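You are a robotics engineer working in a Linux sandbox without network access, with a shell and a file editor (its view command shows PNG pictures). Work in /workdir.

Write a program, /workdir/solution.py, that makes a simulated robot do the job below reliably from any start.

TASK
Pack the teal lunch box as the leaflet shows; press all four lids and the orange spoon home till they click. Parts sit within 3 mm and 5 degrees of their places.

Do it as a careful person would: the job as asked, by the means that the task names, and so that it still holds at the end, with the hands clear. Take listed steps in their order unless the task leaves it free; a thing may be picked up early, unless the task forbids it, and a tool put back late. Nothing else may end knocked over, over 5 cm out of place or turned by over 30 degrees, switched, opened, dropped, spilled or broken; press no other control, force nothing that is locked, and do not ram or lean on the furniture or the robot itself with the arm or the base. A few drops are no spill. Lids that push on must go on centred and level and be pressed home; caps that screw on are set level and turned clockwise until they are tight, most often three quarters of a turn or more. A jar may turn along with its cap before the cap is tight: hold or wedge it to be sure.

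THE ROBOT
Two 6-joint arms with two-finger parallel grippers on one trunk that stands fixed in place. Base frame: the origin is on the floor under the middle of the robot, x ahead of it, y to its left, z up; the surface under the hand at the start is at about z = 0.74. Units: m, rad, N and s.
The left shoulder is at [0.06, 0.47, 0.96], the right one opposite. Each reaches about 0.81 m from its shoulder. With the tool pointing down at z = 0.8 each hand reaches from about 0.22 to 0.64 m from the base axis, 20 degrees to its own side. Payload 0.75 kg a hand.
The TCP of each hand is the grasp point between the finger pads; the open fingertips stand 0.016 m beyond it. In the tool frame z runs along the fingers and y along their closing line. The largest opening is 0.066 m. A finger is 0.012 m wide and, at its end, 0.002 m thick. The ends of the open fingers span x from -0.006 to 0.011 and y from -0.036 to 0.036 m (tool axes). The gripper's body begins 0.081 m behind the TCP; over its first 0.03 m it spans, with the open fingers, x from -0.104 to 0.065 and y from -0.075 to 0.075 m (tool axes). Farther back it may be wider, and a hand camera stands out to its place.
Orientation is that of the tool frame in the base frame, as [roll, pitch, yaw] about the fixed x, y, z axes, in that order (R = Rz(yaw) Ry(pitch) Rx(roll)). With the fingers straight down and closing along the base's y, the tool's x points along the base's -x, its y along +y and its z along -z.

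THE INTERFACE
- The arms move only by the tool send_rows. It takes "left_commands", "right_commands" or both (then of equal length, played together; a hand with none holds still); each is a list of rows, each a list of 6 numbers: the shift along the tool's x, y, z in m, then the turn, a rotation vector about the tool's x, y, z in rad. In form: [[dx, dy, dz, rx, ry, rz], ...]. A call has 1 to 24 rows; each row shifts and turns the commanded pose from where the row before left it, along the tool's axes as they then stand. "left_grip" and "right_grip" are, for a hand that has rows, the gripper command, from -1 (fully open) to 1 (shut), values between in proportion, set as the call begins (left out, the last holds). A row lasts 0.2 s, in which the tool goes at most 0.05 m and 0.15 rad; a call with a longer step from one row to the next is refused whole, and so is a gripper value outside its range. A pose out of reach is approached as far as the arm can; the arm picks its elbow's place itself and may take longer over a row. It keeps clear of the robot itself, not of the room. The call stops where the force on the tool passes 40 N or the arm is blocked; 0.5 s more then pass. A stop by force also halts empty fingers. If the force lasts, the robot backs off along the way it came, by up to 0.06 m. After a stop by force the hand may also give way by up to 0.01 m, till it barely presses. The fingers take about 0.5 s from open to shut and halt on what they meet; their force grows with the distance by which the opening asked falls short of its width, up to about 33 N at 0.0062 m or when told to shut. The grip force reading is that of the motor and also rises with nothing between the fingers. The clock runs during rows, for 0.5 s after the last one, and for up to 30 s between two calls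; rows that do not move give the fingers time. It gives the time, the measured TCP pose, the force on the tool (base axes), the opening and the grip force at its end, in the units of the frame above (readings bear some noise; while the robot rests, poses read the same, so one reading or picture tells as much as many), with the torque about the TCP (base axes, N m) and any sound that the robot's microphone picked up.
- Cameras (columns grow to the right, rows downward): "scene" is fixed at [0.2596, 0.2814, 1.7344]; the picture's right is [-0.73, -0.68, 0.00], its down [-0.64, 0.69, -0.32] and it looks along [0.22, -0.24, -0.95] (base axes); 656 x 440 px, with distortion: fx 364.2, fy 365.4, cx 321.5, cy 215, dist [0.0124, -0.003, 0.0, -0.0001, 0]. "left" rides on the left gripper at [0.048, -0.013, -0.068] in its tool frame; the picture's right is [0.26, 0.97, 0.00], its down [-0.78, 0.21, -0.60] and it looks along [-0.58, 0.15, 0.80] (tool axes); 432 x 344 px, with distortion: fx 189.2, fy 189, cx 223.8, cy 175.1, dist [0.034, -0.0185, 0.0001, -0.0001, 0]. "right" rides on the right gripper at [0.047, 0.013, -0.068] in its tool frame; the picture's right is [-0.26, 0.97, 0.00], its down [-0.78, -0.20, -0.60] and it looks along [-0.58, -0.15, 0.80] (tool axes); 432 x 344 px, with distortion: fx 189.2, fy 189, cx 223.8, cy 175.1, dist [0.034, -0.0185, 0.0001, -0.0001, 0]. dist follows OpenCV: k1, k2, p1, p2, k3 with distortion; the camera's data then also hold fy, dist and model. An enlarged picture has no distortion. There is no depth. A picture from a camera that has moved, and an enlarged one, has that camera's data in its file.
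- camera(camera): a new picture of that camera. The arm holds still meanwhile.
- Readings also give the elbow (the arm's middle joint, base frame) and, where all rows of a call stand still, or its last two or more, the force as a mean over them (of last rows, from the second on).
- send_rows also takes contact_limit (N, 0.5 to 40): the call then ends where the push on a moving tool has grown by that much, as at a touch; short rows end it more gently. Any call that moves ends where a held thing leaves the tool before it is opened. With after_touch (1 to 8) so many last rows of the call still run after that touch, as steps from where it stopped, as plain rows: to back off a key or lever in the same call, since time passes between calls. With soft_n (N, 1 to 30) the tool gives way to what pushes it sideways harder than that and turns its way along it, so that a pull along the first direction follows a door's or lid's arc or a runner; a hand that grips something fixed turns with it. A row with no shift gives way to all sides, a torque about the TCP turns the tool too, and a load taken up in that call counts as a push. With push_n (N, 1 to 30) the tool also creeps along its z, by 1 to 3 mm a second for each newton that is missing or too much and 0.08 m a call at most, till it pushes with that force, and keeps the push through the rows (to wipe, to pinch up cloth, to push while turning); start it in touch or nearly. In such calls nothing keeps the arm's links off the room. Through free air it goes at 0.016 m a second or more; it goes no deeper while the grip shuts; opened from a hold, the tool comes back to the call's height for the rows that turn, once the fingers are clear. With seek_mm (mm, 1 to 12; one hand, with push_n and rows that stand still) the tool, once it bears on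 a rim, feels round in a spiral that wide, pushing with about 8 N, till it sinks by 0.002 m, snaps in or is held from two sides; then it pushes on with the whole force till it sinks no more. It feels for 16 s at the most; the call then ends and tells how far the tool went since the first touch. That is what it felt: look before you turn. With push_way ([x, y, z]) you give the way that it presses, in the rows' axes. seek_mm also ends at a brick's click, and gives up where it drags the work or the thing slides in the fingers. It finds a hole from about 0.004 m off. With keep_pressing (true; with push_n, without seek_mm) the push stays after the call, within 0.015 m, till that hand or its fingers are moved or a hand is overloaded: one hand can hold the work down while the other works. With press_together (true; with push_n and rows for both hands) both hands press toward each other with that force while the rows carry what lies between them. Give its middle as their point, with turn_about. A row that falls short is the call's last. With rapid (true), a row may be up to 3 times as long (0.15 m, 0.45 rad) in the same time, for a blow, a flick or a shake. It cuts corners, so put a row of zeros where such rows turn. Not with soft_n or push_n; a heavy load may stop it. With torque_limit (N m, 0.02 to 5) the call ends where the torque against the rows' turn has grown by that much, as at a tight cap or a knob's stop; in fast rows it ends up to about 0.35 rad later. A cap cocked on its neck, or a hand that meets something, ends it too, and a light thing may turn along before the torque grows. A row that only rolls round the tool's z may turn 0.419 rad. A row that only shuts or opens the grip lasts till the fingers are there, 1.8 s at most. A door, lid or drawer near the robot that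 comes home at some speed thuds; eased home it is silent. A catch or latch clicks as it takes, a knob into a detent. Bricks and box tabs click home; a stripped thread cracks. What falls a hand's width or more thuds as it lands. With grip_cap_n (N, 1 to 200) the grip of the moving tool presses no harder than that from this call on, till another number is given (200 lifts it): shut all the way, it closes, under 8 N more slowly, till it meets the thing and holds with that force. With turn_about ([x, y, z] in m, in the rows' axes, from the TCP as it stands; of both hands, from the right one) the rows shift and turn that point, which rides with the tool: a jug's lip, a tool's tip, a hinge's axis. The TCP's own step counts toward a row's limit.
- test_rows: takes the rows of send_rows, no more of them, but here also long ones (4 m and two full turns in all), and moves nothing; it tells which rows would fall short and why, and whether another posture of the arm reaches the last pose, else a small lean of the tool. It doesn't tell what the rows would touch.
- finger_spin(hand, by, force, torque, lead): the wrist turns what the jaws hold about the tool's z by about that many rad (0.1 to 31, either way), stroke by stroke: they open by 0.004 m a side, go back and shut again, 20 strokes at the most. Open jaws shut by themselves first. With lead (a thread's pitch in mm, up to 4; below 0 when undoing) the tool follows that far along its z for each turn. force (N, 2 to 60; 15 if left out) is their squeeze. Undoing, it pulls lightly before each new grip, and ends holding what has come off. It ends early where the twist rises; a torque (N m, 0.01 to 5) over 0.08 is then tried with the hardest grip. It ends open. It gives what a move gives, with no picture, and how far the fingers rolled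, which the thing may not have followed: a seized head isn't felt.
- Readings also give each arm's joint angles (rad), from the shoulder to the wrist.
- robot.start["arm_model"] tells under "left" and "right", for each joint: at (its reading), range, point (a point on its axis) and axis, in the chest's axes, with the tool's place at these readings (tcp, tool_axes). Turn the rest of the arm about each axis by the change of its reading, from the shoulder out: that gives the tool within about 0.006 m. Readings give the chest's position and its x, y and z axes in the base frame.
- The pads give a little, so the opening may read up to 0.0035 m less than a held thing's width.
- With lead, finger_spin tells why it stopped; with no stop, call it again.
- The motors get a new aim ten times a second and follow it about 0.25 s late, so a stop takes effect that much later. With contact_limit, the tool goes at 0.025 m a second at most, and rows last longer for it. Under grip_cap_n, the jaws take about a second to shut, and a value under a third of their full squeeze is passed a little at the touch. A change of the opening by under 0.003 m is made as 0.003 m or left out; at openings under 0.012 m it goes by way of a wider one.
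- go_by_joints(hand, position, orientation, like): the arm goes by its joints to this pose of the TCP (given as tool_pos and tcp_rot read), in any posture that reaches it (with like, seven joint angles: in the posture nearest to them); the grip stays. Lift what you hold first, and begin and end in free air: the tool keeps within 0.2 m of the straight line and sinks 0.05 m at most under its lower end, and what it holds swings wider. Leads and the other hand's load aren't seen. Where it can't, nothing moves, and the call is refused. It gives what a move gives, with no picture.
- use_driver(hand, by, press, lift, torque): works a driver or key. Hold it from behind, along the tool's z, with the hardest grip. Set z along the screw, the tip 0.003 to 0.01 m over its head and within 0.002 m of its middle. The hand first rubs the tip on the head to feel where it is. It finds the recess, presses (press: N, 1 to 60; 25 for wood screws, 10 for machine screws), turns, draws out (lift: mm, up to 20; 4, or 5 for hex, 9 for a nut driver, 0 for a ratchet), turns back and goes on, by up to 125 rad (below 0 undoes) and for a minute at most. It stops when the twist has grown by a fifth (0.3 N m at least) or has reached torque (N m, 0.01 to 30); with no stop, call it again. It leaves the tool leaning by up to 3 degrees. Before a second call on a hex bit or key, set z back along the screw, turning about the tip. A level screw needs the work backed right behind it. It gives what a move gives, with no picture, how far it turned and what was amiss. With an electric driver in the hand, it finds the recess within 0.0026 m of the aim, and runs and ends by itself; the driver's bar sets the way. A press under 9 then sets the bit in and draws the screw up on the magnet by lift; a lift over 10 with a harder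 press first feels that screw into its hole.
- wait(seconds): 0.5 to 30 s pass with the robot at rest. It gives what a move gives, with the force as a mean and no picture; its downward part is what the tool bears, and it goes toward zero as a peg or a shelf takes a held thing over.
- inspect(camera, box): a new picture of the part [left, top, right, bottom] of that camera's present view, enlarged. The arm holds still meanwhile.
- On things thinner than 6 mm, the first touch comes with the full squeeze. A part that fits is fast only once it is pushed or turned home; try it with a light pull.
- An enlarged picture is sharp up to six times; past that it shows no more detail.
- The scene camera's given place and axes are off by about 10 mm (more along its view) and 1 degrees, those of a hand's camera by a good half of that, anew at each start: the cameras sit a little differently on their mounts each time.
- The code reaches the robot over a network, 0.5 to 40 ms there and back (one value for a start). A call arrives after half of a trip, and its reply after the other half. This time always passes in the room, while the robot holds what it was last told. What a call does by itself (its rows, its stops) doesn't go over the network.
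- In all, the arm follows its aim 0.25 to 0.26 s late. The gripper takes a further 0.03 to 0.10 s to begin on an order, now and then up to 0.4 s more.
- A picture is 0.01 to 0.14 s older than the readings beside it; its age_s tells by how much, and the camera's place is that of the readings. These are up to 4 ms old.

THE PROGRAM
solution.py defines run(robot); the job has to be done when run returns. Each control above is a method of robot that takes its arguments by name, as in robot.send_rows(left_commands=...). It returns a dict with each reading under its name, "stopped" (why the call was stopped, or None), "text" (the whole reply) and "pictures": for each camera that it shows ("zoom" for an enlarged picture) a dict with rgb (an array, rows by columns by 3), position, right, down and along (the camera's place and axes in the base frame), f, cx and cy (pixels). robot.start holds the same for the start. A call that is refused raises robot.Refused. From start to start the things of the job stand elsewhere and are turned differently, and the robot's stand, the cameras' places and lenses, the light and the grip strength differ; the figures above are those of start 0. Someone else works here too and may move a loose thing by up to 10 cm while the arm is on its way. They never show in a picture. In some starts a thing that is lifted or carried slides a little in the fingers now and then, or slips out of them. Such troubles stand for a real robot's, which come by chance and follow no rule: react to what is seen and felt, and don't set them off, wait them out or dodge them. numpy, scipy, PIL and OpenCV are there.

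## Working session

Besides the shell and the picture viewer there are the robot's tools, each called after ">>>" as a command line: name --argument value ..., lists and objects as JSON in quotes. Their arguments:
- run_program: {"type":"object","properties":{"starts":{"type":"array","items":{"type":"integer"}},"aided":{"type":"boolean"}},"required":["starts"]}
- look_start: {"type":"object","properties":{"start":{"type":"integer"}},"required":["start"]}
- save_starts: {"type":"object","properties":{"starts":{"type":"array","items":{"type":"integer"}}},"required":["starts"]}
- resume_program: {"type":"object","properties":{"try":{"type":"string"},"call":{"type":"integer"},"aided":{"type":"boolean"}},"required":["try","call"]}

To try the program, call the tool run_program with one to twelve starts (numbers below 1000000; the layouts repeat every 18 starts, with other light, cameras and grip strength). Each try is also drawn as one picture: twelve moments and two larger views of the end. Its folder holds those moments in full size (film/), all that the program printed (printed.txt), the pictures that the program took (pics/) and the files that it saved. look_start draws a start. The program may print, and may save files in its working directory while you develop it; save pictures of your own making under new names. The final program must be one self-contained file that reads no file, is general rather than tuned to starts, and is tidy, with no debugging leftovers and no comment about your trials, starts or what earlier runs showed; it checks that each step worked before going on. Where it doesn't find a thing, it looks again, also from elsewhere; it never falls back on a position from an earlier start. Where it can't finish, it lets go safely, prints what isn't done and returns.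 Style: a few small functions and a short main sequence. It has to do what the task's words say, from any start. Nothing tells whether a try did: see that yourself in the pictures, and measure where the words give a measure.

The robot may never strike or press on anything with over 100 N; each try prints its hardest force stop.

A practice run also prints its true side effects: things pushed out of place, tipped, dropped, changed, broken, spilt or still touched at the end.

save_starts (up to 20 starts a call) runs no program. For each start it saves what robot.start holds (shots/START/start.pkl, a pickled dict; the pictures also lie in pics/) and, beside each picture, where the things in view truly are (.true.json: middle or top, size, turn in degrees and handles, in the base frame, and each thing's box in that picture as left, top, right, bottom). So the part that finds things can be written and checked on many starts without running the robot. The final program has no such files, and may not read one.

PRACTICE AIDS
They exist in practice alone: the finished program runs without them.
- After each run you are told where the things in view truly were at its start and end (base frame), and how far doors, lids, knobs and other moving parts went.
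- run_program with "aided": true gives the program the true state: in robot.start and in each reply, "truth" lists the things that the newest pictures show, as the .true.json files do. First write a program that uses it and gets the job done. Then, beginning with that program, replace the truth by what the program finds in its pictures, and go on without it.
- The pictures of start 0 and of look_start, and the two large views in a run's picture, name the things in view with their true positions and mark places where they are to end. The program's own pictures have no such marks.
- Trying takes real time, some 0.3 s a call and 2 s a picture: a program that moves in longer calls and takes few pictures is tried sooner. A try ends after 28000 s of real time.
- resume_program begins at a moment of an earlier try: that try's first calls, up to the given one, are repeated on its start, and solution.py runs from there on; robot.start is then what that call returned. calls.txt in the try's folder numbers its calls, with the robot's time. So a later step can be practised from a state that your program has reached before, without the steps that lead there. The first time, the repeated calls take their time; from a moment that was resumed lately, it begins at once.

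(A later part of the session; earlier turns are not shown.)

```bash
cd /workdir; cat src/40_arm.py src/50_bench.py
```

```text
# ---------------------------------------------------------------- arms and hands

FAST, GENTLE, SLOW = 0.2, 0.06, 0.025  # m/s
TIP = np.array([3.8, 0, 16]) * MM  # the point between the fingertips
WIDE_OPEN = 65.9 * MM
WRIST_BAND = 0.009  # the wrist moves in jerks of about this size


class Arm:
    """Kinematics of one arm, and moves that allow for the sag and the friction of its joints. Poses are as read."""

    STIFFNESS = np.array([43, 230, 180, 12, 60, 10])

    def __init__(self, robot, side):
        self.robot, self.side, self.sign = robot, side, 1 if side == "right" else -1
        model = robot.start["arm_model"][side]
        shoulder, elbow, wrist = np.array(model["point"])[[1, 3, 5]]
        self.shoulder = shoulder + robot.start["chest position"]
        self.upper, self.fore, self.length = norm(elbow - shoulder), norm(wrist - elbow), norm(model["tcp"] - wrist)
        self.bend = np.arctan2(norm((elbow - shoulder)[:2]), (elbow - shoulder)[2]) - model["at"][1]
        self.limits = np.delete(model["range"], 2, axis=0).T
        self.lead = np.array([[-5, -23, -5, -5, -13, -5], [5, 4, 19, 5, -2, 5]]) * 1e-3  # of a falling and a rising joint's aim
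        self.clicks = 0
        self.note(robot.start)
        self.command = self.read

    def note(self, reply):
        """Takes the joint angles from both kinds of reading."""
        joints = np.delete(reply[self.side + "_joint angles"], 2)
        tool = pose(reply[self.side + "_tool_pos"], Rotation.from_euler("xyz", reply[self.side + "_tcp_rot"]).as_matrix())
        weights = np.repeat([3, 0.6], 3)
        slopes = self.jacobian(joints) * weights[:, None]
        self.q = joints + np.linalg.solve(slopes.T @ slopes + np.eye(6), slopes.T @ (weights * offset(self.forward(joints), tool)))
        self.read, self.width = self.forward(self.q), reply[self.side + "_grip_width"]

    def forward(self, q):
        base = about_z(self.sign * q[0])
        upper, fore = base @ about_y(q[1] + self.bend), base @ about_y(q[1] + q[2])
        tool = fore @ about_z(self.sign * q[3]) @ about_y(q[4]) @ about_z(self.sign * q[5])
        return pose(self.shoulder + self.upper * upper[:, 2] + self.fore * fore[:, 2] + self.length * tool[:, 2], tool)

    def jacobian(self, q, spot=(0, 0, 0)):
        """How a spot on the tool shifts and turns with each joint."""
        here, *near = (self.forward(q + step) @ pose(spot) for step in 1e-5 * np.eye(7, 6, -1))
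        return np.array([offset(here, there) for there in near]).T / 1e-5

    def solve(self, tool):
        """Joint angles for a tool pose, with the arm stretched toward it if it is too far."""
        to_wrist = tool[:3, 3] - self.length * tool[:3, 2] - self.shoulder
        heading, distance = np.arctan2(to_wrist[1], to_wrist[0]), norm(to_wrist)
        slope = np.arctan2(norm(to_wrist[:2]), to_wrist[2])
        upper, fore = (np.arccos(min((a * a + distance ** 2 - b * b) / (2 * a * distance), 1))
                       for a, b in ((self.upper, self.fore), (self.fore, self.upper)))
        m = (about_z(heading) @ about_y(slope + fore)).T @ tool[:3, :3]
        return np.array([self.sign * heading, slope - upper - self.bend, upper + fore + self.bend,
                         self.sign * np.arctan2(m[1, 2], m[0, 2]), np.arccos(min(m[2, 2], 1)),
                         self.sign * np.arctan2(m[2, 1], -m[2, 0])])

    def slack(self, q):
        """How far the joints stay from their ends, from a stretched arm and from a straight wrist."""
        return min((q - self.limits[0]).min(), (self.limits[1] - q).min(), (q[2] - self.bend - 0.12) / 2, q[4] - 0.15)

    def nearest(self, tool):
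        """Joint angles for a tool pose that is drawn toward the shoulder as far as it is out of reach."""
        inward = (self.shoulder - tool[:3, 3]) * (1, 1, 0)
        for share in np.arange(0, 0.3, 0.002):
            q = self.solve(pose(share * inward) @ tool)
            if q[1] < self.limits[1, 1] - 0.015 and q[2] > self.bend + 0.14:
                break
        return q

    def way(self, start, goal, speed):
        """Joint angles, row by row, for a straight way on which the tool turns about the vertical as its wrist allows."""
        shift, change = goal[:3, 3] - start[:3, 3], goal[:3, :3] @ start[:3, :3].T
        short = yaw_of(change)
        tilt, ways = Rotation.from_matrix(about_z(-short) @ change).as_rotvec(), []
        for spin in (short, short - np.copysign(2 * np.pi, short))[:1 + (abs(short) > 0.05)]:
            count = int(max(norm(shift), 0.3 * (abs(spin) + norm(tilt))) / (0.2 * speed)) + 1
            steps = np.r_[0.5, np.ones(count - 1), 0.5] if speed > SLOW else np.ones(count)
            ways.append([self.nearest(pose(start[:3, 3] + s * shift, about_z(s * spin) @ turn(s * tilt) @ start[:3, :3]))
                         for s in np.cumsum(steps) / count])
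        return min(ways, key=lambda way: np.abs(np.diff([self.solve(start)] + way, axis=0)).sum())

    def send(self, aims, **options):
        """Commands these joint angles, row by row."""
        rows = []
        for aim in aims:
            step = offset(self.command, self.forward(np.clip(aim, self.limits[0] + 0.004, self.limits[1] - 0.004)))
            parts = int(max(norm(step[:3]) / 0.049, norm(step[3:]) / 0.148)) + 1
            for _ in range(parts):
                rows.append((step.reshape(2, 3) @ self.command[:3, :3] / parts).ravel().tolist())
                self.command = moved(self.command, step / parts)
        for first in range(0, len(rows), 24):
            reply = self.robot.send_rows(**{self.side + "_commands": rows[first:first + 24]}, **options)
            self.note(reply)
            self.clicks += "click" in reply["text"]
            if reply["stopped"]:
                self.command = self.read
                raise Trouble(f"the {self.side} arm was stopped: {reply['stopped']}")

    def aims(self, way):
        """Aims that lead each joint along a way by what it needs when it turns in that sense; and the last senses."""
        aims, last, sense = [self.solve(self.command)], self.q, np.zeros(6)
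        for q in way:
            step = (q - last) * (np.abs(q - last) > 0.001)
            last, sense = last + step, np.where(step != 0, np.sign(step), sense)
            aims.append(np.where(sense != 0, q + np.where(sense > 0, self.lead[1], self.lead[0]), aims[-1]))
        return aims[1:], sense

    def steady(self, way, spot, wrist, band):
        """The way of a spot on the tool, with a wrist that keeps its angles while they are within band of the right ones."""
        slopes, steadied = self.jacobian(way[-1], spot)[:3], []
        for q in way:
            wrist = np.clip(wrist, q[3:] - band, q[3:] + band)
            steadied.append(np.r_[q[:3] + np.linalg.solve(slopes[:, :3], slopes[:, 3:] @ (q[3:] - wrist)), wrist])
        return np.array(steadied)

    def swoop(self, top, goal, spot):
        """Comes down from top to goal with a still wrist, and learns the leads of the other joints from how it ends."""
        descent = [self.nearest(top)] + self.way(top, goal, SLOW)
        for _ in range(3):
            wrong = np.abs(descent[-1] - self.q)[3:] > WRIST_BAND
            if wrong.any() or norm(offset(self.read, top)[:2]) > 4 * MM:
                way = self.way(self.read, top, GENTLE)
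                way.append(self.steady(descent[:1], spot, np.where(wrong, descent[-1][3:], self.q[3:]), np.inf)[0])
                self.follow(np.vstack([self.steady(way[:-1], spot, self.q[3:], 0.06), way[-1]]), learn=np.r_[0, 0, 0, wrong])
        ascent, descent = (self.steady(way, spot, self.q[3:], np.inf) for way in (self.way(self.read, top, GENTLE), descent))
        way = np.vstack([ascent, descent[[0, 0, 0]], descent])
        if abs(descent[-1, 0] - self.q[0]) < 0.0006:
            way[:, 0] = self.q[0]
        else:
            way[len(ascent):, 0] = descent[-1, 0]
            way[len(ascent):len(ascent) + 3, 0] -= (0.014, 0.014, 0.007)
        self.follow(way, learn=np.r_[1, 1, 1, 0, 0, 0])

    def follow(self, way, learn=0):
        """Goes along a way. The joints to learn adapt their leads to how they end."""
        aims, sense = self.aims(way)
        self.send(aims + aims[-1:])
        self.lead += 0.7 * learn * np.clip(way[-1] - self.q, -0.012, 0.012) * np.array([sense < 0, sense > 0])

    def relax(self):
        """Takes all strain off the tool where it stands."""
        self.send([self.q + self.lead.mean(0)] * 2)

    def press(self, force, spot):
        """Presses down with a spot on the tool, harder and harder, till something clicks. Tells whether it did."""
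        lag = -force * self.jacobian(self.q, spot)[2] / self.STIFFNESS
        start, clicks = self.q + self.lead.mean(0), self.clicks
        try:
            for shares in np.linspace(0, 1, 13)[1:].reshape(3, 4):
                if self.clicks == clicks:
                    self.send([start + share * lag for share in shares])
        except Trouble:
            pass  # the robot's own limit on force has ended the push
        self.relax()
        return self.clicks > clicks


class Hand(Arm):
    """An arm with its gripper and camera. Poses are those of the map: the bias is what the readings lack."""

    OPENINGS = (0, 4, 15.8, 33.1, 50, 65.9), (1, 0.9, 0.5, 0, -0.5, -1)

    def __init__(self, robot, side):
        self.memories, self.tool = [(np.eye(4), np.zeros(6), 1.0)], Frame(np.eye(4))  # readings with their bias and its doubt
        self.fingers, self.palm = [Body("finger", finger_shape(way)) for way in (1, -1)], Body("palm", palm_shape())
        self.parts = self.fingers + [self.palm]
        self.edges = [np.vstack([piece.edges(spacing) for piece in part.pieces])
                      for part, spacing in zip(self.parts, (4 * MM, 4 * MM, 12 * MM))]
        for part in self.parts:
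            part.parent = self.tool
        super().__init__(robot, side)
        self.lens = robot.start["pictures"][side]
        axes = Rotation.from_matrix(np.transpose([self.lens[key] for key in ("right", "down", "along")])).as_matrix()
        self.camera = Frame(inv(self.read) @ pose(self.lens["position"], axes), self.tool)
        self.mount_known, self.load = False, None

    def note(self, reply):
        super().note(reply)
        self.bias, self.doubt = self.recall(self.read)
        self.tool.local = moved(self.read, self.bias)
        for finger, way in zip(self.fingers, (1, -1)):
            finger.local = pose((0, way * self.width / 2, 0))

    def recall(self, tool):
        """The bias that was seen nearest to a tool pose, and the doubt in it."""
        readings, biases, doubts = map(np.array, zip(*self.memories))
        doubts += 4 * norm((readings - tool)[:, :3, 3], axis=1) + 0.5 * norm((readings - tool)[:, :3, :3], axis=(1, 2))
        return biases[doubts.argmin()], min(doubts.min(), 1)

    def spread(self):
        """How far off the tool's pose may be."""
        return spread(8, 8, 8, 1.8, 1.8, 1.8) * (0.12 + self.doubt)

    def trust(self, doubt):
        """Takes the tool's fitted pose as true, with some doubt left. What was seen before counts for less."""
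        self.bias, self.doubt = offset(self.read, self.tool.local), doubt
        self.memories = [(read, bias, max(old, 0.4, doubt) + 0.002) for read, bias, old in self.memories] + [(self.read, self.bias, doubt)]

    def reading(self, tool):
        return moved(tool, -self.recall(moved(tool, -self.bias))[0])

    def hull(self, width=None):
        """Points all over the gripper and its load, in the tool's axes."""
        half = (0, (self.width if width is None else width) / 2, 0)
        parts = [self.edges[0] + half, self.edges[1] - half, self.edges[2]]
        if self.load and width is None:
            parts += [apply(self.load.local, piece.edges(4 * MM)) for piece in self.load.pieces if piece.planes is not None]
        return np.vstack(parts)

    def strain(self, tools):
        """What it costs to take each of these tool poses: little, unless the arm is stretched or the wrist wound up."""
        out = (tools[..., :3, 3] - self.length * tools[..., :3, 2] - self.bias[:3] - self.shoulder)[..., :2]
        distance = norm(out, axis=-1)
        roll = (out * tools[..., :2, 0]).sum(-1) / distance / norm(tools[..., :2, 0], axis=-1)
        return (np.maximum(distance - 0.535, 0) / 0.025) ** 2 + 0.3 * (1 + roll) + 40 * ((distance > 0.59) | (roll > 0.85))

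    def route(self, goals, speed):
        stops = [self.read] + [self.reading(goal) for goal in goals]
        return [self.way(start, goal, speed) for start, goal in zip(stops, stops[1:])]

    def go(self, *goals, speed=GENTLE):
        self.follow(sum(self.route(goals, speed), []))

    def approach(self, top, goal, spot, play):
        """Comes down on goal the same slow way again and again, till a spot on the tool ends within play of its place."""
        for _ in range(4):
            self.swoop(self.reading(top), self.reading(goal), spot)
            if self.miss(goal, spot) < play:
                break

    def miss(self, goal, spot):
        """How far a spot on the tool lies from where it would with the tool at goal. Height counts for less."""
        return norm((apply(self.tool.pose, spot) - apply(goal, spot)) * (1, 1, 0.3))

    def lower(self, spot, *goals):
        """Brings a spot on the tool down through the goals in short stages. Tells whether nothing held it up."""
        stages = [stage for way in self.route(goals, SLOW) for stage in np.array_split(way, (len(way) + 2) // 3)]
        way = self.steady(np.vstack(stages), spot, self.q[3:], 1.5 * WRIST_BAND)
        way[:, 0] = np.where(np.maximum.accumulate(np.abs(way[:, 0] - self.q[0])) < 0.002, self.q[0], way[:, 0])
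        aims, _ = self.aims(way)
        for stage in stages:
            self.send([aims.pop(0) for _ in stage])
            if (self.read @ pose(spot))[2, 3] > (self.forward(stage[-1]) @ pose(spot))[2, 3] + 5 * MM:
                return False
        return True

    def grip(self, width, squeeze=200):
        order = float(np.interp(width / MM, *self.OPENINGS))
        self.send([self.solve(self.command)] * (3 if squeeze > 8 else 9), grip_cap_n=squeeze, **{self.side + "_grip": order})

    def picture(self, points=None):
        """A picture of the whole view, or of the part of it that shows these points."""
        whole = Picture(self.lens, self.camera)
        size, middle = whole.size, whole.size / 2
        if points is not None:
            pixels = np.clip(whole.project(points)[0], 0, size)
            size = size * np.clip(((np.ptp(pixels, axis=0) + 10 + 24 * self.doubt) / size).max(), 0.25, 1)
            middle = np.clip((pixels.min(0) + pixels.max(0)) / 2, size / 2, whole.size - size / 2)
        box = np.round(np.r_[middle - size / 2, middle + size / 2]).astype(int).tolist()
        return Picture(self.robot.inspect(camera=self.side, box=box)["pictures"]["zoom"], self.camera)

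    def view(self, spot, distance, elevation, aside=0):
        """The tool pose from which the camera sees spot clear of the fingers, drawn toward the shoulder if need be."""
        x, y, _ = spot - self.shoulder
        eye = spot - distance * about_z(np.arctan2(y, x) + aside * DEG) @ about_y(elevation * DEG)[:, 0]
        for _ in range(30):
            x, y, z = spot - eye
            rotation = about_z(np.arctan2(y, x)) @ about_y(np.pi / 2 + np.arctan2(-z, np.hypot(x, y)) + 17 * DEG)
            tool = pose(eye - rotation @ self.camera.local[:3, 3], rotation)
            if self.slack(self.solve(self.reading(tool))) > 0.15:
                break
            eye = eye + 0.04 * (self.shoulder + (0.2, 0, 0.15) - eye)
        return tool

    def find_mount(self):
        """Finds from the empty fingers how the camera sits on the gripper."""
        picture = self.picture()
        guess, lines = Guess({self.camera: spread(5, 5, 5, 0.4, 0.4, 0.4)}), trace(picture, self.fingers, self.parts, spacing=2)
        shifts, _ = best_shifts([(picture, lines, 1)], grid([15 * MM] * 3, 1.2 * MM), 3)
        self.camera.local = pose(-shifts[0] @ self.tool.pose[:3, :3]) @ self.camera.local
        self.mount_known = min(match.share for match in fit([picture], self.fingers, self.parts, guess).values()) > 0.55
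        if not self.mount_known:
            guess.undo()


# ---------------------------------------------------------------- the map

PACKED, STANDING = spread(1, 1, 0, 0, 0, 0.5), spread(2.5, 2.5, 0, 0, 0, 1)
ASTRAY, ROUGH = spread(4, 4, 0, 0, 0, 3), spread(8, 8, 0, 0, 0, 5)
HELD, RELEASED = spread(1.5, 0.7, 1.5, 1, 2, 1), spread(2, 2, 2, 2, 2, 3)


class Relief:
    """How high the bodies, each widened by margin, stand around a spot."""

    CELL, SIZE = 0.5 * MM, 1500

    def __init__(self, bodies, middle, margin):
        self.corner, self.heights = middle[:2] - self.CELL * self.SIZE / 2, np.full((self.SIZE, self.SIZE), TABLE, np.float32)
        slices = []
        for points in (apply(body.pose, piece.points) for body in bodies for piece in body.pieces if piece.planes is not None):
            slices += [points[points[:, 2] > level - 0.6 * MM] for level in np.unique(points[:, 2].round(3))]
        for points in sorted(slices, key=lambda points: points[:, 2].min()):
            hull = cv2.convexHull(self.cells(points))
            cv2.fillConvexPoly(self.heights, hull, float(points[:, 2].min()))
            cv2.polylines(self.heights, [hull], True, float(points[:, 2].min()), max(1, round(2 * margin / self.CELL)))

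    def cells(self, points):
        return np.round((points[..., :2] - self.corner) / self.CELL).astype(np.int32)

    def at(self, points):
        cells = self.cells(points).clip(0, self.SIZE - 1)
        return self.heights[cells[..., 1], cells[..., 0]]

    def depth(self, poses, points):
        """For each pose, how far it would have to rise for all its points to be free."""
        world = apply_each(poses, points)
        return (self.at(world) - world[..., 2]).max(-1)


class Bench:
    """The two hands, and the map of the things that they have found."""

    def __init__(self, robot):
        self.hands = self.left, self.right = Hand(robot, "left"), Hand(robot, "right")
        self.box = Body("teal lunch box", box_shape(), ends=2)
        self.kit = [self.box]

    def add(self, *details, **more):
        self.kit.append(Body(*details, **more))
        return self.kit[-1]

    def other(self, hand):
        return self.left if hand is self.right else self.right

    def things(self):
        return [thing for thing in self.kit if all(frame.found for frame in thing.chain())]

    def family(self, thing):
        """A thing and all that it carries."""
        return [other for other in self.kit if thing in other.chain()]

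    def standing(self, but=None):
        """The things that no hand holds, without one of them and what it carries."""
        return [thing for thing in self.things() if not {but, self.left.tool, self.right.tool} & set(thing.chain())]

    def scene(self):
        return self.things() + self.left.parts + self.right.parts

    def align(self, hand, pictures, marks):
        """Shifts a tool's pose to where its picture of the marks, and the other hand's picture of its load, roughly fit."""
        own, other = pictures[hand], pictures.get(self.other(hand))
        sights = [(own, trace(own, marks, self.scene()), -1)]
        if other and hand.load:
            sights.append((other, trace(other, [hand.load], self.scene()), 1))
        depths = [own.project(apply(line.body.pose, line.points))[1] for _, lines, _ in sights for line in lines]
        if depths:
            depth, (shift, tilt) = np.median(np.concatenate(depths)), 2.4 * hand.spread()[[0, 3]]
            across, step = np.hypot(shift, tilt * depth), 3 * depth / own.f
            shifts = grid((across, across, shift), (step, step, 0.02 * depth)) @ hand.camera.pose[:3, :3].T
            hand.tool.local = pose(best_shifts(sights, shifts, 3, across / 2.4)[0][0]) @ hand.tool.local

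    def nudge(self, thing, picture):
        """Shifts a standing thing by up to a finger's width, to where it roughly fits a picture."""
        lines = trace(picture, self.family(thing), self.scene())
        if lines:
            step = max(1.5 * picture.project(thing.pose[:3, 3])[1] / picture.f, 0.8 * MM)
            shift = best_shifts([(picture, lines, 1)], grid((12 * MM, 12 * MM, 0), step), 2.5, 7 * MM)[0][0]
            thing.local = inv(thing.pose @ inv(thing.local)) @ pose(shift) @ thing.pose

    def adjust(self, pictures, focus=None, loose=()):
        """Fits the map and the hands to pictures, given by hand. The loose things come with the doubt in their poses."""
        things, hands = self.things(), sorted(pictures, key=lambda hand: hand.load is not None)
        marks = [thing for thing in self.standing() if not focus or focus.chain()[-1] in thing.chain()]
        loose = {**{hand.load: HELD for hand in hands if hand.load}, **({focus: ASTRAY} if focus else {}), **dict(loose)}
        guess = Guess({**{thing: PACKED if thing.parent else STANDING for thing in things}, **loose,
                       **{hand.tool: hand.spread() for hand in hands}})
        bodies, results = things + [finger for hand in hands[1:] for finger in hand.fingers], []
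        for twist in (0, 1.3, -1.3):
            guess.undo()
            for hand in hands:
                hand.tool.local = moved(hand.tool.local, twist * hand.spread() * np.r_[0, 0, 0, hand.tool.pose[:3, 2]])
                self.align(hand, pictures, marks)
                if focus and hand is hands[0] and twist >= 0:
                    self.nudge(focus, pictures[hand])
            matches = fit(pictures.values(), bodies, self.scene(), guess, ((24, 3), (10, 2), (5, 1), (2, 0)))
            whole = total(matches, {*marks, *loose})
            results.append((total(matches, things).merit - 1.5 * surprise(guess.offsets()), whole, matches, guess.present()))
            if whole.share > 0.8:
                break
        _, whole, matches, poses = max(results, key=lambda result: result[0])
        if whole.hits < 10 + 0.35 * whole.count:
            guess.undo()
            return {thing: Match() for thing in things}
        guess.restore(poses)
        for thing, before in zip(things, guess.poses):
            match = total(matches, self.family(thing))
            if match.share < (0.35 if thing in loose else 0.6 + 3 / (match.count + 1)):
                thing.local = before
        for hand in hands:
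            hand.trust(np.clip(2.4 - 3.3 * whole.share, 0, 0.6))
        return matches

    def vacant(self, thing, spots):
        """Those of the spots where nothing else stands, at the height of what is there."""
        spots = np.c_[spots[:, :2], Relief(self.standing(but=thing), spots.mean(0), 5 * MM).at(spots)]
        return spots[spots[:, 2] < TABLE + 6 * MM]

    def candidates(self, thing, picture, middle, reach):
        """The few poses, upright and within reach of middle, in which a thing's outline lies best on a picture."""
        step = max(2.5 * MM, 2.2 * picture.project(middle)[1] / picture.f)
        spots = self.vacant(thing, middle[:2] + grid((reach, reach), step))
        spots, family = spots[picture.contains(picture.project(spots)[0])], self.family(thing)
        trials, chosen, before = [], [], thing.local
        for yaw in np.arange(0, thing.period / thing.ends, 1.5 * step / thing.radius) if len(spots) else ():
            thing.local = flat(*middle, yaw)
            lines = trace(picture, [body for body in family if body is thing or body.radius > 0.1], family, spacing=3, crop=False)
            shifts, scores = best_shifts([(picture, lines, 1)], spots - middle, 2.5)
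            trials += [(score, flat(*(middle + shift), yaw)) for shift, score in zip(shifts[:60], scores)]
        thing.local = before
        for score, place in sorted(trials, key=lambda trial: -trial[0])[:400]:
            if score > 0.2 and len(chosen) < 4 and all(norm((place - other)[:3, 3]) > 12 * MM for other in chosen):
                chosen.append(place)
        return [place @ at(yaw=180 * end) for place in chosen for end in range(thing.ends)]

    def choose(self, thing, pictures, places, doubt=ROUGH):
        """Puts a thing into the map at that one of the places where it fits pictures best. Tells whether any did."""
        results, family, before = [], self.family(thing), (thing.local, thing.found)
        thing.found = True
        for thing.local in places:
            guess = Guess({thing: doubt, **{hand.tool: hand.spread() for hand in pictures}})
            match = total(fit(pictures.values(), family, self.scene(), guess), family)
            if match.share > 0.55:
                results.append((match.merit, guess.present()))
            guess.undo()
        if not results:
            thing.local, thing.found = before
            return False
        guess.restore(max(results, key=lambda result: result[0])[1])
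        return True
```

```bash
cd /workdir; cat src/60_plan.py src/70_work.py
```

```text
# ---------------------------------------------------------------- choosing grips, and a stand for the box

UNFIT = 40  # a plan that costs this much can't be carried out


class Grips:
    """Ways to hold a thing: tool poses in its frame, and their costs. Each spot is x, y, z, yaw and a cost."""

    def __init__(self, width, spots, leans=(0, 12, 24, 35), rolls=((0, 0),)):
        tools, costs = [], []
        for (x, y, z, yaw, cost), lean, (roll, extra) in product(spots, leans, rolls):
            rotation = about_z(yaw * DEG) @ about_x(roll * DEG) @ about_y(np.pi - lean * DEG)
            tools.append(pose(np.array([x, y, z + 4.8 * np.sin(lean * DEG)]) * MM - rotation @ TIP, rotation))
            costs.append(cost + extra + (lean / 28) ** 2)
        self.width, self.tools, self.costs = width * MM, np.array(tools), np.array(costs)
        self.wide, self.loose = min(max(width + 11, 20) * MM, WIDE_OPEN), max(width + 3, 13) * MM

    def around(self, thing, place):
        """The tool poses on a thing at this place, by grip and by the thing's symmetries."""
        return place @ thing.symmetries @ self.tools[:, None]


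@dataclass(eq=False)
class Job:
    """One part to pack. Its seat is a pose on its host; the gates are poses on the way in, from the seat."""
    thing: Body
    hand: Hand
    host: Body
    seat: np.ndarray
    grips: Grips
    gates: tuple
    play: float = 1.2 * MM  # how closely the first gate has to be met
    drop: float = 1 * MM  # from how high above its seat it may be let go
    squeeze: float = 200
    stroke: float = 0  # how far it has to be pressed till it clicks

    @property
    def place(self):
        return self.host.pose @ self.seat


def crowding(bodies, tools, hull, drop):
    """What it costs that the gripper comes close to bodies, and how far above these tool poses it has to stay."""
    middle = tools[..., :3, 3].reshape(-1, 3).mean(0)
    rise, near = (Relief(bodies, middle, margin).depth(tools, hull).clip(0) for margin in (0.7 * MM, 3.5 * MM))
    return 2 * (rise / drop) ** 2 + UNFIT * (rise > drop) + np.minimum((near - rise) / (8 * MM), 2), rise


def pick_costs(bench, job):
    tools = job.grips.around(job.thing, job.thing.pose)
    cost, _ = crowding(bench.standing(but=job.thing), tools, job.hand.hull(job.grips.wide), 1.5 * MM)
    return tools, cost + job.hand.strain(tools) + job.grips.costs[:, None]


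def place_costs(bench, job, tools):
    cost, rise = crowding(bench.standing(but=job.thing), tools, job.hand.hull(job.grips.loose), job.drop)
    return cost, rise


def choose_grip(bench, job):
    """The grip that serves best both to take a thing and to put it in, with the thing's frame turned to suit."""
    _, taking = pick_costs(bench, job)
    tools = job.grips.around(job.thing, job.place)
    totals = taking + (place_costs(bench, job, tools)[0] + job.hand.strain(tools)).min(1, keepdims=True)
    grip, symmetry = np.unravel_index(totals.argmin(), totals.shape)
    if totals.min() >= UNFIT:
        raise Trouble("no grip reaches both the thing and its place")
    job.thing.local = job.thing.local @ job.thing.symmetries[symmetry]
    return job.grips.tools[grip]


def choose_seat(bench, job):
    """Which way round a held thing goes in best, and how far above its seat the fingers have to let go."""
    tools = job.place @ job.thing.symmetries @ inv(job.thing.local)
    cost, rise = place_costs(bench, job, tools)
    best = (cost + job.hand.strain(tools)).argmin()
    return job.thing.symmetries[best], min(rise[best], job.drop)


def rehearse(bench, jobs):
    """Packs the box in thought. Gives for each job its tool poses in the box's frame, and their costs apart from the reach."""
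    before, options = [(job.thing.local, job.thing.parent) for job in jobs], []
    for job in jobs:
        tools = job.grips.around(job.thing, job.place)
        costs = pick_costs(bench, job)[1].min(1, keepdims=True) + place_costs(bench, job, tools)[0]
        options.append((inv(bench.box.pose) @ tools[costs < UNFIT], costs[costs < UNFIT]))
        job.thing.local, job.thing.parent = job.seat, job.host
    for job, (local, parent) in zip(jobs, before):
        job.thing.local, job.thing.parent = local, parent
    return options


def free_stands(bench):
    """The poses to which the box can be slid in a straight way, its present one first."""
    box, relief = bench.box, Relief(bench.standing(but=bench.box), bench.box.pose[:3, 3], 7 * MM)
    steps = grid((0.22, 0.09, 90 * DEG), (0.012, 0.008, 6 * DEG))
    steps, rim = steps[steps[:, 0] < 0.03], Piece(block((-113, 113), (-78, 78), (2, 3))).edges(20 * MM)
    for share in (1, 0.8, 0.6, 0.4, 0.2):
        stands = np.tile(box.pose, (len(steps), 1, 1))
        stands[:, :2, 3] += share * steps[:, :2]
        stands[:, :3, :3] = Rotation.from_euler("z", share * steps[:, 2:]).as_matrix() @ box.pose[:3, :3]
        steps = steps[relief.depth(stands, rim * (0.93 + 0.07 * share, 0.93 + 0.07 * share, 1)) < 0]
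    return np.array([moved(box.pose, np.array([x, y, 0, 0, 0, yaw])) for x, y, yaw in [(0, 0, 0), *steps]])


def choose_stand(bench, jobs):
    """A better stand for the box, with the hand and the grip to slide it there; None if it stands well enough."""
    box, stands = bench.box, free_stands(bench)
    totals = np.zeros(len(stands))
    for job, (tools, costs) in zip(jobs, rehearse(bench, jobs)):
        best = np.min([np.full(len(stands), UNFIT)] + [cost + job.hand.strain(stands @ tool) for tool, cost in zip(tools, costs)], 0)
        totals += best if job is jobs[0] else 0.5 * np.minimum(best, 15)
    tools, slides = box.pose @ WALL_GRIPS.tools, []
    costs = WALL_GRIPS.costs + crowding(bench.standing(but=box) + bench.family(box)[1:], tools, bench.left.hull(0.016), 2 * MM)[0]
    for hand in bench.hands:
        ways = costs + hand.strain(tools) + hand.strain(stands[:, None] @ WALL_GRIPS.tools)
        effort = 3 + ways.min(1) + np.abs([yaw_of(stand @ inv(box.pose)) for stand in stands])
        best = (totals + effort).argmin()
        slides.append((totals[best] + effort[best], effort[best], hand, WALL_GRIPS.tools[ways[best].argmin()], stands[best]))
    total, effort, *slide = min(slides, key=lambda entry: entry[0])
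    return slide if total < totals[0] and effort < UNFIT else None


WALL_GRIPS = Grips(3, [(x, y, 48, yaw, 0) for x in (-75, -35, 75) for y in (-77.5, 77.5) for yaw in (0, 180)]
                   + [(x, y, 48, yaw, 0) for x in (-112.5, 112.5) for y in (-40, 48) for yaw in (90, 270)])


# ---------------------------------------------------------------- moving and looking

VIEWS = ((0.55, 65, 0), (0.42, 72, 25), (0.42, 55, -25), (0.45, 85, 0))  # distance, elevation and bearing


def above(bench, hand, tool, margin, gap):
    """That tool pose over the given one in which hand and load stay gap above all that is within margin of them."""
    depth = Relief(bench.standing(), tool[:3, 3], margin).depth(tool, hand.hull())
    return raised(tool, max(depth + gap, 0))


def travel(bench, hand, goal):
    """Goes to goal over the top of all things."""
    ceiling = max([TABLE + 0.06] + [apply(thing.pose, thing.points)[:, 2].max() for thing in bench.standing() if thing.radius < 0.3])
    hull = hand.hull()
    start, end = (raised(tool, max(ceiling + 0.025 - apply(tool, hull)[:, 2].min(), 0)) for tool in (hand.tool.pose, goal))
    hand.go(start, end, goal, speed=FAST)


def snap(hands, *things):
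    """Pictures by these hands; one that is far from the things takes a close-up of them."""
    points = np.vstack([apply(thing.pose, thing.points) for thing in things])
    return {hand: hand.picture(points if norm(points.mean(0) - hand.tool.pose[:3, 3]) > 0.2 else None) for hand in hands}


def watch(bench, hand):
    """Takes a hand aside, to where its camera has the box in view."""
    goal = hand.view(bench.box.pose[:3, 3] + (0, 0, 0.12), 0.39, 29)
    if norm(offset(hand.tool.pose, goal)[:3]) > 0.04:
        travel(bench, hand, goal)
        bench.adjust(snap([hand], bench.box), bench.box)


def seek(bench, hand, things, middle, reach, holders=()):
    """Looks for things around middle from one viewpoint after another. Holders gives likely places, by a thing's name."""
    if bench.box.found:
        watch(bench, bench.other(hand))
    for view in VIEWS:
        missing = [thing for thing in things if not thing.found]
        if not missing:
            break
        travel(bench, hand, hand.view(middle, *view))
        if not hand.mount_known:
            hand.find_mount()
        pictures = {hand: hand.picture(middle + grid((reach, reach, 0), reach))}
        bench.adjust(pictures)
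        for thing in missing:
            likely = [place for place in dict(holders).get(thing.name, ()) if len(bench.vacant(thing, place[None, :3, 3]))]
            if (bench.choose(thing, pictures, likely) or bench.choose(thing, pictures, bench.candidates(thing, pictures[hand], middle, reach))) and thing.radius > 0.1:
                bench.adjust(pictures, loose={thing: ROUGH})
    return all(thing.found for thing in things)


def find_again(bench, thing):
    """Looks for a thing that is not where the map has it: nearby first, then farther around."""
    thing.attach(None)
    thing.found, middle = False, thing.pose[:3, 3] * (1, 1, 0) + (0, 0, TABLE)
    hand = min(bench.hands, key=lambda hand: norm(hand.shoulder - middle) + (hand.load is not None))
    hand.grip(WIDE_OPEN)
    if not any(seek(bench, hand, [thing], middle, reach) for reach in (0.14, 0.3)):
        raise Trouble(f"the {thing.name} is not to be found")


# ---------------------------------------------------------------- handling things

def take(bench, hand, thing, grip, grips, squeeze=200):
    """Grips a thing, after two looks from close by."""
    watch(bench, bench.other(hand))
    hand.grip(WIDE_OPEN)
    travel(bench, hand, above(bench, hand, thing.pose @ grip, 25 * MM, 25 * MM))
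    for _ in range(2):
        matches = bench.adjust(snap([hand], thing), thing)
        if matches[thing].share < 0.4:
            hand.go(raised(hand.tool.pose, 0.03))
            find_again(bench, thing)
            raise Trouble(f"the {thing.name} had been moved")
        gate = above(bench, hand, thing.pose @ grip, 7 * MM, 6 * MM)
        if hand.miss(gate, TIP) > 1.5 * MM:
            hand.approach(raised(gate, 12 * MM), gate, TIP, 1.5 * MM)
    hand.grip(grips.wide)
    if not hand.lower(TIP, thing.pose @ grip):
        raise Trouble(f"the fingers met something on their way down to the {thing.name}")
    hand.grip(0, squeeze)
    if not -5 * MM < hand.width - grips.width < 4 * MM:
        raise Trouble(f"the fingers did not close on the {thing.name} as they should")


def let_go(bench, hand, grips):
    """Opens the fingers a little, and draws them straight up till they are clear."""
    hand.relax()
    hand.grip(grips.loose)
    hand.load = None
    hand.go(above(bench, hand, hand.tool.pose, 10 * MM, 20 * MM))


def stand_box(bench, jobs):
    """Slides the box by its wall to where both hands reach their places in it, unless it stands there."""
    box, slide = bench.box, choose_stand(bench, jobs)
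    if slide:
        hand, grip, stand = slide
        take(bench, hand, box, grip, WALL_GRIPS)
        box.attach(hand.tool)
        try:
            hand.go(stand @ inv(box.local))
        finally:
            box.local, box.parent = flat(*box.pose[:2, 3], TABLE, yaw_of(box.pose)), None
        let_go(bench, hand, WALL_GRIPS)
        find_again(bench, box)


def fetch(bench, job):
    """Takes a thing and lifts it clear."""
    hand, thing = job.hand, job.thing
    grip = choose_grip(bench, job)
    take(bench, hand, thing, grip, job.grips, job.squeeze)
    thing.attach(hand.tool)
    thing.local[1, 3] = inv(grip)[1, 3]
    hand.load = thing
    hand.go(raised(hand.tool.pose, 25 * MM), speed=SLOW)


def check_load(bench, job):
    """Sees how the held thing and its host lie to each other."""
    return bench.adjust(snap(bench.hands, bench.box, job.thing), bench.box)


def aim(bench, job, tool, step, play):
    """Brings the held thing to a step from its seat, and looks whether it is there."""
    hand, spot = job.hand, job.thing.local[:3, 3]
    for _ in range(3):
        hand.approach(above(bench, hand, raised(tool(step), 12 * MM), 4 * MM, 8 * MM), tool(step), spot, play)
        check_load(bench, job)
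        if hand.miss(tool(step), spot) < 1.4 * play:
            break


def deliver(bench, job):
    """Brings the held thing to its first gate, lowers it through the others on to its seat, and lets go."""
    hand, thing, gate = job.hand, job.thing, job.gates[0]
    way_round, rise = choose_seat(bench, job)

    def tool(step):
        return job.place @ step @ way_round @ inv(thing.local)

    travel(bench, hand, above(bench, hand, tool(gate), 25 * MM, 25 * MM))
    check_load(bench, job)
    for _ in range(3):
        aim(bench, job, tool, raised(gate, (above(bench, hand, tool(gate), 6 * MM, 6 * MM) - tool(gate))[2, 3]), 2.5 * MM)
        aim(bench, job, tool, gate, job.play)
        hand.lower(thing.local[:3, 3], *map(tool, job.gates[1:]), tool(pose((0, 0, rise - 1.5 * MM))))
        check_load(bench, job)
        if (inv(job.place) @ thing.pose)[2, 3] < rise + job.stroke + 3 * MM:
            break
        hand.go(above(bench, hand, hand.tool.pose, 6 * MM, 10 * MM))
        check_load(bench, job)
    if job.stroke:
        hand.press(30, thing.local[:3, 3])
    let_go(bench, hand, job.grips)
    thing.local, thing.parent = job.seat @ way_round, job.host
    hand.grip(WIDE_OPEN)
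    bench.adjust(snap(bench.hands, bench.box), bench.box, {thing: RELEASED})
```

```bash
cd /workdir; cat src/80_jobs.py dev/e9.py dev/rec.py; cat mk lg show p
```

```text
# ---------------------------------------------------------------- the leaflet

def list_jobs(bench):
    """The parts in the leaflet's order, with their places in the box. Its y leads to the side with the three rings."""
    box, left, right = bench.box, bench.left, bench.right
    rolls = ((0, 0), (5, 1), (-5, 1), (10, 5), (-10, 5))

    def along(z, *spots):
        return [(x, 0, z, yaw, cost) for x, cost in spots for yaw in (0, 180)]

    def divider(name, shape, seat, spots, gates, **symmetry):
        grips = Grips(3, along(30, *spots), (0, 12, 24, 35, 43), rolls)
        return Job(bench.add(name, shape, **symmetry), right, box, seat, grips, gates, play=0.7 * MM, drop=15 * MM)

    jobs = [divider("long divider", divider_shape(221, (3, 9, 35, 41)), at(0, 12.5, 4.3), ((-20, 0), (-55, 0.8), (65, 1)),
                    (at(-2.5, 0, 62, tilt=2.5), at(-2.5, 0, 54, tilt=2.5), at(1.5, 0, 54, tilt=2.5), at(1.5, 0, 45, tilt=2), at(z=36)), ends=2)]
    jobs += [divider("short divider", divider_shape(86), at(x, -32.5, 4.3, 90), ((0, 0), (16, 0.5), (-16, 0.5), (30, 1.5), (-30, 1.5)),
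                     (at(2, 0, 56), at(2, 0, 50), at(-1, 0, 50), at(z=40)), period=180) for x in (6, 38)]
    pots = {colour: bench.add(f"{colour} {filling} pot", pot_shape(colour), 15)
            for colour, filling in (("green", "guacamole"), ("red", "salsa"), ("yellow", "queso"))}
    jobs += [Job(pot, left, box, at(x, 45, 4.3), Grips(48.5, [(0, 0, 25, 0, 0)]), (at(z=12),), drop=4 * MM)
             for pot, x in zip(pots.values(), (-70, 0, 70))]
    jobs += [Job(bench.add(f"{colour} pot lid", pot_lid_shape(colour), 15), left, pot, at(z=32), Grips(57, [(0, 0, 2.5, 0, 0)]),
                 (at(z=11),), play=0.8 * MM, stroke=4 * MM) for colour, pot in pots.items()]
    roll = Grips(36, [(x, 0, 15, 0, abs(x) / 30) for x in (-15, 0, 15)], rolls=[(a, abs(a) / 20) for a in range(-24, 25, 8)])
    jobs += [Job(bench.add("foil burrito", burrito_shape(), 180), left, box, at(-53, y, 4.3), roll, (at(z=56),), drop=18 * MM, squeeze=5)
             for y in (-54.5, -11)]
    jobs += [Job(bench.add("blue ice pack", ice_shape(), 180), left, box, at(22, -33, 4.3, 90), Grips(20, [(0, 0, 37, 0, 0)]),
                 (at(z=50),), drop=10 * MM),
             Job(bench.add("mandarin", mandarin_shape(), 15), left, box, at(75, -33, 4.3), Grips(50, [(0, 0, 14, 0, 0)]),
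                 (at(z=56),), drop=10 * MM, squeeze=6)]
    lid = bench.add("lunch box lid", box_lid_shape(), ends=2)
    return jobs + [Job(lid, right, box, at(z=52), Grips(15, along(12, (0, 0), (15, 1), (-15, 1)), rolls=rolls[:3]),
                       (at(z=9),), play=0.6 * MM, stroke=3 * MM),
                   Job(bench.add("orange spoon", spoon_shape()), right, lid, at(20.5, -50, 9),
                       Grips(12, along(1.5, (-20, 0), (-10, 0.5), (-30, 0.5)), rolls=rolls[:3]), (at(z=13),), play=0.7 * MM, stroke=9 * MM)]


def survey(bench, jobs):
    """Finds the box, the board and the tray, and the parts on these."""
    for hand in bench.hands:
        hand.find_mount()
    for hand, name, width, colour in ((bench.left, "board", 228, "wood"), (bench.right, "tray", 268, "dark")):
        tray, parts = bench.add(name, tray_shape(width, colour), 180), [job.thing for job in jobs if job.hand is hand]
        if not any(seek(bench, hand, [tray, bench.box], np.array([0.47, -hand.sign * y, TABLE]), 0.3) for y in (0.15, 0.35, 0)):
            raise Trouble(f"the box or the {name} is not to be found")
        tray.local = max((tray.local @ turned for turned in tray.symmetries), key=lambda place: place[0, 1])
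        surroundings = bench.add("surroundings", surroundings_shape(width, -hand.sign))
        surroundings.parent, surroundings.found = tray, True
        holders = {"long divider": [tray.pose @ at(0, 85, 4, yaw) for yaw in (0, 180)],
                   "short divider": [tray.pose @ at(x, 142, 4) for x in (60, -60)]}
        if not any(seek(bench, hand, parts, tray.pose[:3, 3], reach, holders) for reach in (0.18, 0.3)):
            raise Trouble("not found: " + ", ".join(part.name for part in parts if not part.found))
        for part in parts:
            part.attach(tray)
SUBSETS = {0: (0, 1, 2), 3: (0, 1, 2), 7: (0, 1, 2), 12: (3, 4, 6, 7), 4: (3, 5, 6, 8), 5: (9, 10, 11, 12), 15: (13, 14), 2: (13, 14)}
def main(R):
    start = int(os.getcwd().split('start')[-1])
    b = Bench(R); jobs = list_jobs(b)
    survey(b, jobs)
    for t in b.things(): say(t.name, t.pose[:3, 3] / MM, round(yaw_of(t.pose) / DEG, 1))
    stand_box(b, jobs)
    for job in [jobs[k] for k in SUBSETS.get(start, range(15))]:
        R.tag = job.thing.name
        for attempt in range(2):
            try:
                if not job.hand.load: fetch(b, job)
                deliver(b, job)
                say('END', offset(job.seat, job.thing.local) / U, versus(b, job.thing, b.box)); break
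            except Trouble as t: say('TROUBLE', t)


import pickle, time, os, traceback
np.set_printoptions(precision=2, suppress=True, linewidth=220)
LOG = open('log.txt', 'w'); U = spread(1, 1, 1, 1, 1, 1); TAP = None; T0 = time.time()
def say(*a): print(f'[{len(TAP.log)} {TAP.time:.0f} {time.time() - T0:.0f}]', *a, file=LOG, flush=True)
class Tap:
    """records every call"""
    def __init__(s, robot):
        s.r = robot; s.start = robot.start; s.Refused = robot.Refused; s.log = [('start', {}, dict(robot.start), None)]; s.tag = None; s.truth = {}; s.time = 0; s.see(robot.start)
    def see(s, r):
        if r.get('truth'): s.truth = r['truth']
    def __getattr__(s, name):
        def f(**kw):
            r = getattr(s.r, name)(**kw); s.log.append((name, kw, r, s.tag)); s.see(r); s.time = r.get('time', s.time)
            odd = {k: v for k, v in r.items() if v is not None and not k.startswith(('left', 'right', 'chest')) and 'times;' not in k and 'allow a turn' not in k and 'so far' not in k and k not in ('text', 'truth', 'pictures', 'time')}
            if odd or any(w in r.get('text', '') for w in ('click', 'thud', 'sound', 'heard')): say('   !!', odd, [l for l in r['text'].split('\n') if any(w in l for w in ('click', 'thud', 'sound', 'heard'))])
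            return r
        return f
    def save(s): pickle.dump(s.log, open('log.pkl', 'wb'))
def overlay(P, bodies, scene, k=2, reach=2, gamma=0.75):
    im = (255 * (np.clip(P.rgb, 0, 255) / 255) ** gamma).astype(np.uint8)
    im = cv2.resize(im, None, fx=k, fy=k, interpolation=cv2.INTER_CUBIC)
    for l in trace(P, bodies, scene, fine=True):
        e, c = find_edges(P, l, reach); j = (np.abs(e) + 99 * (c == 0)).argmin(1); m, c = e[np.arange(len(j)), j], c[np.arange(len(j)), j]; px = P.project(apply(l.body.pose, l.points))[0]
        for u, mm, cc in zip(px, m, c):
            col = (0, 255, 0) if cc > 0 and abs(mm) < 0.6 else (255, 255, 0) if cc > 0 and abs(mm) < 1.3 else (255, 0, 0) if cc > 0 else (255, 0, 255)
            cv2.circle(im, tuple(np.round(((u + .5) * k - .5) * 8).astype(int)), 9, col, -1, cv2.LINE_AA, 3)
    return im
def short(n): return ''.join(w[:3] for w in n.split())
def state(b):
    fr = b.kit + [f for h in b.hands for f in (h.tool, h.camera)]
    return dict(frames=[(f.local.copy(), fr.index(f.parent) if f.parent else None, f.found) for f in fr], names=[t.name for t in b.kit],
                hands=[dict(bias=h.bias.copy(), memories=h.memories[-1:], doubt=h.doubt, q=h.q.copy(), width=h.width, load=b.kit.index(h.load) if h.load else None, lead=h.lead.copy(), command=h.command.copy(), mount_known=h.mount_known) for h in b.hands])
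STATES = []
def versus(b, thing, host):
    """map and truth: thing in the host's frame"""
    def true(t):
        c = [x for x in TAP.truth if x['name'] == t.name]
        if not c: return None
        x = min(c, key=lambda x: norm(t.pose[:2, 3] - x['centre'][:2])); return flat(*x['centre'], x['yaw'] * DEG)
    a, h = true(thing), true(host)
    if a is None or h is None: return ''
    m = inv(h) @ a
    c = lambda t: pose((t.points.min(0) + t.points.max(0)) / 2); e = inv(host.pose @ c(host)) @ thing.pose @ c(thing)
    return f'true {m[:3, 3] / MM} yaw {yaw_of(m) / DEG:.0f} tilt {[x.get("tilt") for x in TAP.truth if x["name"] == thing.name]} map-true {(e - m)[:3, 3] / MM}'
def spy():
    g = globals(); adjust = Bench.adjust
    def adjust2(b, pictures, focus=None, loose=()):
        before = {h: h.tool.local for h in pictures}; n = len(TAP.log); STATES.append((n, TAP.tag, [h.side for h in pictures], focus and b.kit.index(focus), {b.kit.index(k): v for k, v in dict(loose).items()}, state(b)))
        M = adjust(b, pictures, focus, loose)
        say('  look', *[f'{h.side[0]} {offset(before[h], h.tool.local) / U}' for h in pictures], ' '.join(f'{short(t.name)}:{m.share:.2f}/{m.count}' for t, m in M.items() if m.count > 9))
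        for h, P in pictures.items():
            cv2.imwrite(f'v{n:04d}{h.side[0]}.jpg', overlay(P, b.things() + h.fingers, b.scene())[..., ::-1])
            if h.load: say('    in hand', h.load.local[:3, 3] / MM, Rotation.from_matrix(h.load.local[:3, :3]).as_euler('xyz') / DEG, ' in box', offset(np.eye(4), inv(b.box.pose) @ h.load.pose) / U, versus(b, h.load, b.box))
        return M
    Bench.adjust = adjust2
    swoop = Arm.swoop
    def swoop2(h, top, goal, spot):
        swoop(h, top, goal, spot); say('  swoop', offset(goal @ pose(spot), h.read @ pose(spot)) / U, 'dq', (h.q - h.solve(goal)) * 1000)
    Arm.swoop = swoop2
    lower = Hand.lower
    def lower2(h, spot, *goals):
        ok = lower(h, spot, *goals); say('  lower', ok, offset(goals[-1] @ pose(spot), h.tool.pose @ pose(spot)) / U); return ok
    Hand.lower = lower2
    press = Arm.press
    def press2(h, *a, **k):
        r = h.read; n = len(TAP.log); ok = press(h, *a, **k); say('  press', ok, offset(r, h.read) / U, [(np.round((np.array(x[2][h.side + '_tool_pos']) - r[:3, 3]) / MM, 1).tolist(), x[2][h.side + '_force']) for x in TAP.log[n:]]); return ok
    Arm.press = press2
    grip = Hand.grip
    def grip2(h, w, *a):
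        grip(h, w, *a); say(f'  grip {h.side[0]} {w / MM:.1f} -> {h.width / MM:.1f}', TAP.log[-1][2][h.side + '_grip_force'])
    Hand.grip = grip2
    def traced(name, show):
        f = g[name]
        def f2(*a, **k):
            say(name, *[x.thing.name if isinstance(x, Job) else getattr(x, 'name', getattr(x, 'side', '')) for x in a[1:]]); t = time.process_time()
            r = f(*a, **k)
            if show: say(' ', name, '->', show(r, *a), f'cpu {time.process_time() - t:.1f}')
            return r
        g[name] = f2
    def eul(m): return f'{apply(m, TIP) / MM} {Rotation.from_matrix(m[:3, :3] @ about_y(np.pi)).as_euler("yxz") / DEG}'
    for name, show in dict(seek=lambda r, *a: r, find_again=None, fetch=None, deliver=None, choose_grip=lambda r, *a: eul(r), choose_seat=lambda r, *a: (round(yaw_of(r[0]) / DEG), round(r[1] / MM, 1)),
                           choose_stand=lambda r, b, *a: (b.box.pose[:2, 3] / MM, round(yaw_of(b.box.pose) / DEG), r and (r[0].side, eul(r[1]), r[2][:2, 3] / MM, round(yaw_of(r[2]) / DEG)))).items():
        if name in g: traced(name, show)
def run(robot):
    global TAP
    TAP = Tap(robot); spy()
    try: main(TAP)
    except Exception: say(traceback.format_exc())
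    finally: TAP.save(); pickle.dump(STATES, open('states.pkl', 'wb')); say('cpu', time.process_time())
#!/bin/bash
# mk dev/x.py : solution.py = sources + recorder + experiment
cd /workdir; cat src/*.py dev/rec.py "$@" > solution.py; python3 -m py_compile solution.py
#!/usr/bin/env python3
# lg RUN [from to] [-v]: compact log
import sys,re
a=[x for x in sys.argv[1:] if x[0]!='-']; v='-v' in sys.argv; q='-q' in sys.argv
lo,hi=(int(a[1]),int(a[2])) if len(a)>2 else (16,10**9)
cur=''; out=[]; n=0
def rnd(t): return re.sub(r'\s+',' ',re.sub(r'-?\d+\.\d*',lambda m:('%.1f'%float(m.group())).replace('-0.0','0').replace('.0','') if ':' not in t[max(0,m.start()-1):m.start()] else m.group()[1:],t)).replace('[ ','[').replace(' ]',']')
for l in open(f'/workdir/runs/{a[0]}/log.txt'):
    m=re.match(r'\[(\d+) (\d+) \d+\] (.*)',l)
    if not m:
        if lo<=n<=hi: print(l.rstrip()[:200])
        continue
    n,t=int(m.group(1)),m.group(3).strip()
    w=t.split()
    if 'stops so far' in t and 'stopped' not in t and 'heard' not in t: continue
    if w[0] in('fetch','deliver'): cur=''.join(x[:3] for x in w[1:])
    if not lo<=n<=hi or (w[0] in('choose_grip','choose_seat','choose_stand','seek') and '->' not in t): continue
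    if q and w[0] in('look','in','swoop','grip','choose_seat','deliver','seek'): continue
    if w[0]=='swoop':
        if not v: continue
    if w[0]=='grip' and not v and w[2]!='0.0': continue
    if w[0]=='look': t=' '.join(x for x in w if ':' not in x or x.startswith(('teal',cur or 'teal')))
    if w[0]=='in' and not v: t=t[t.index('in box'):]; t='   '+re.sub(r'true \[.*?\] yaw \S+ ','',t)
    print(n,rnd(t)[:260])
#!/bin/bash
# show RUN cols names... : overlays side by side into pics/a.png
cd /workdir; rm -f pics/a.png; python3 - "$@" <<'PY'
import sys,cv2,numpy as np,glob
run,cols,names=sys.argv[1],int(sys.argv[2]),sys.argv[3:]
ims=[]
for n in names:
    r=run
    if ':' in n: r,n=n.split(':')
    f=f'runs/{r}/v{int(n[:-1]):04d}{n[-1]}.jpg'; im=cv2.resize(cv2.imread(f),(864,688))
    w=min(864,1728//cols); im=cv2.resize(im,(w,w*688//864),interpolation=cv2.INTER_AREA); cv2.putText(im,r+' '+n,(4,16),0,.5,(255,255,255),1); ims.append(im)
while len(ims)%cols: ims.append(ims[0]*0)
cv2.imwrite('pics/a.png',np.vstack([np.hstack(ims[i:i+cols]) for i in range(0,len(ims),cols)]))
PY
#!/bin/bash
# runs python from stdin with dev/v.py loaded; removes the old picture first
cd /workdir; rm -f pics/a.png; { echo "import sys; sys.path.insert(0,'/workdir/dev')"; cat; } > /tmp/a$$.py; OMP_NUM_THREADS=1 python3 /tmp/a$$.py; rm /tmp/a$$.py
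```

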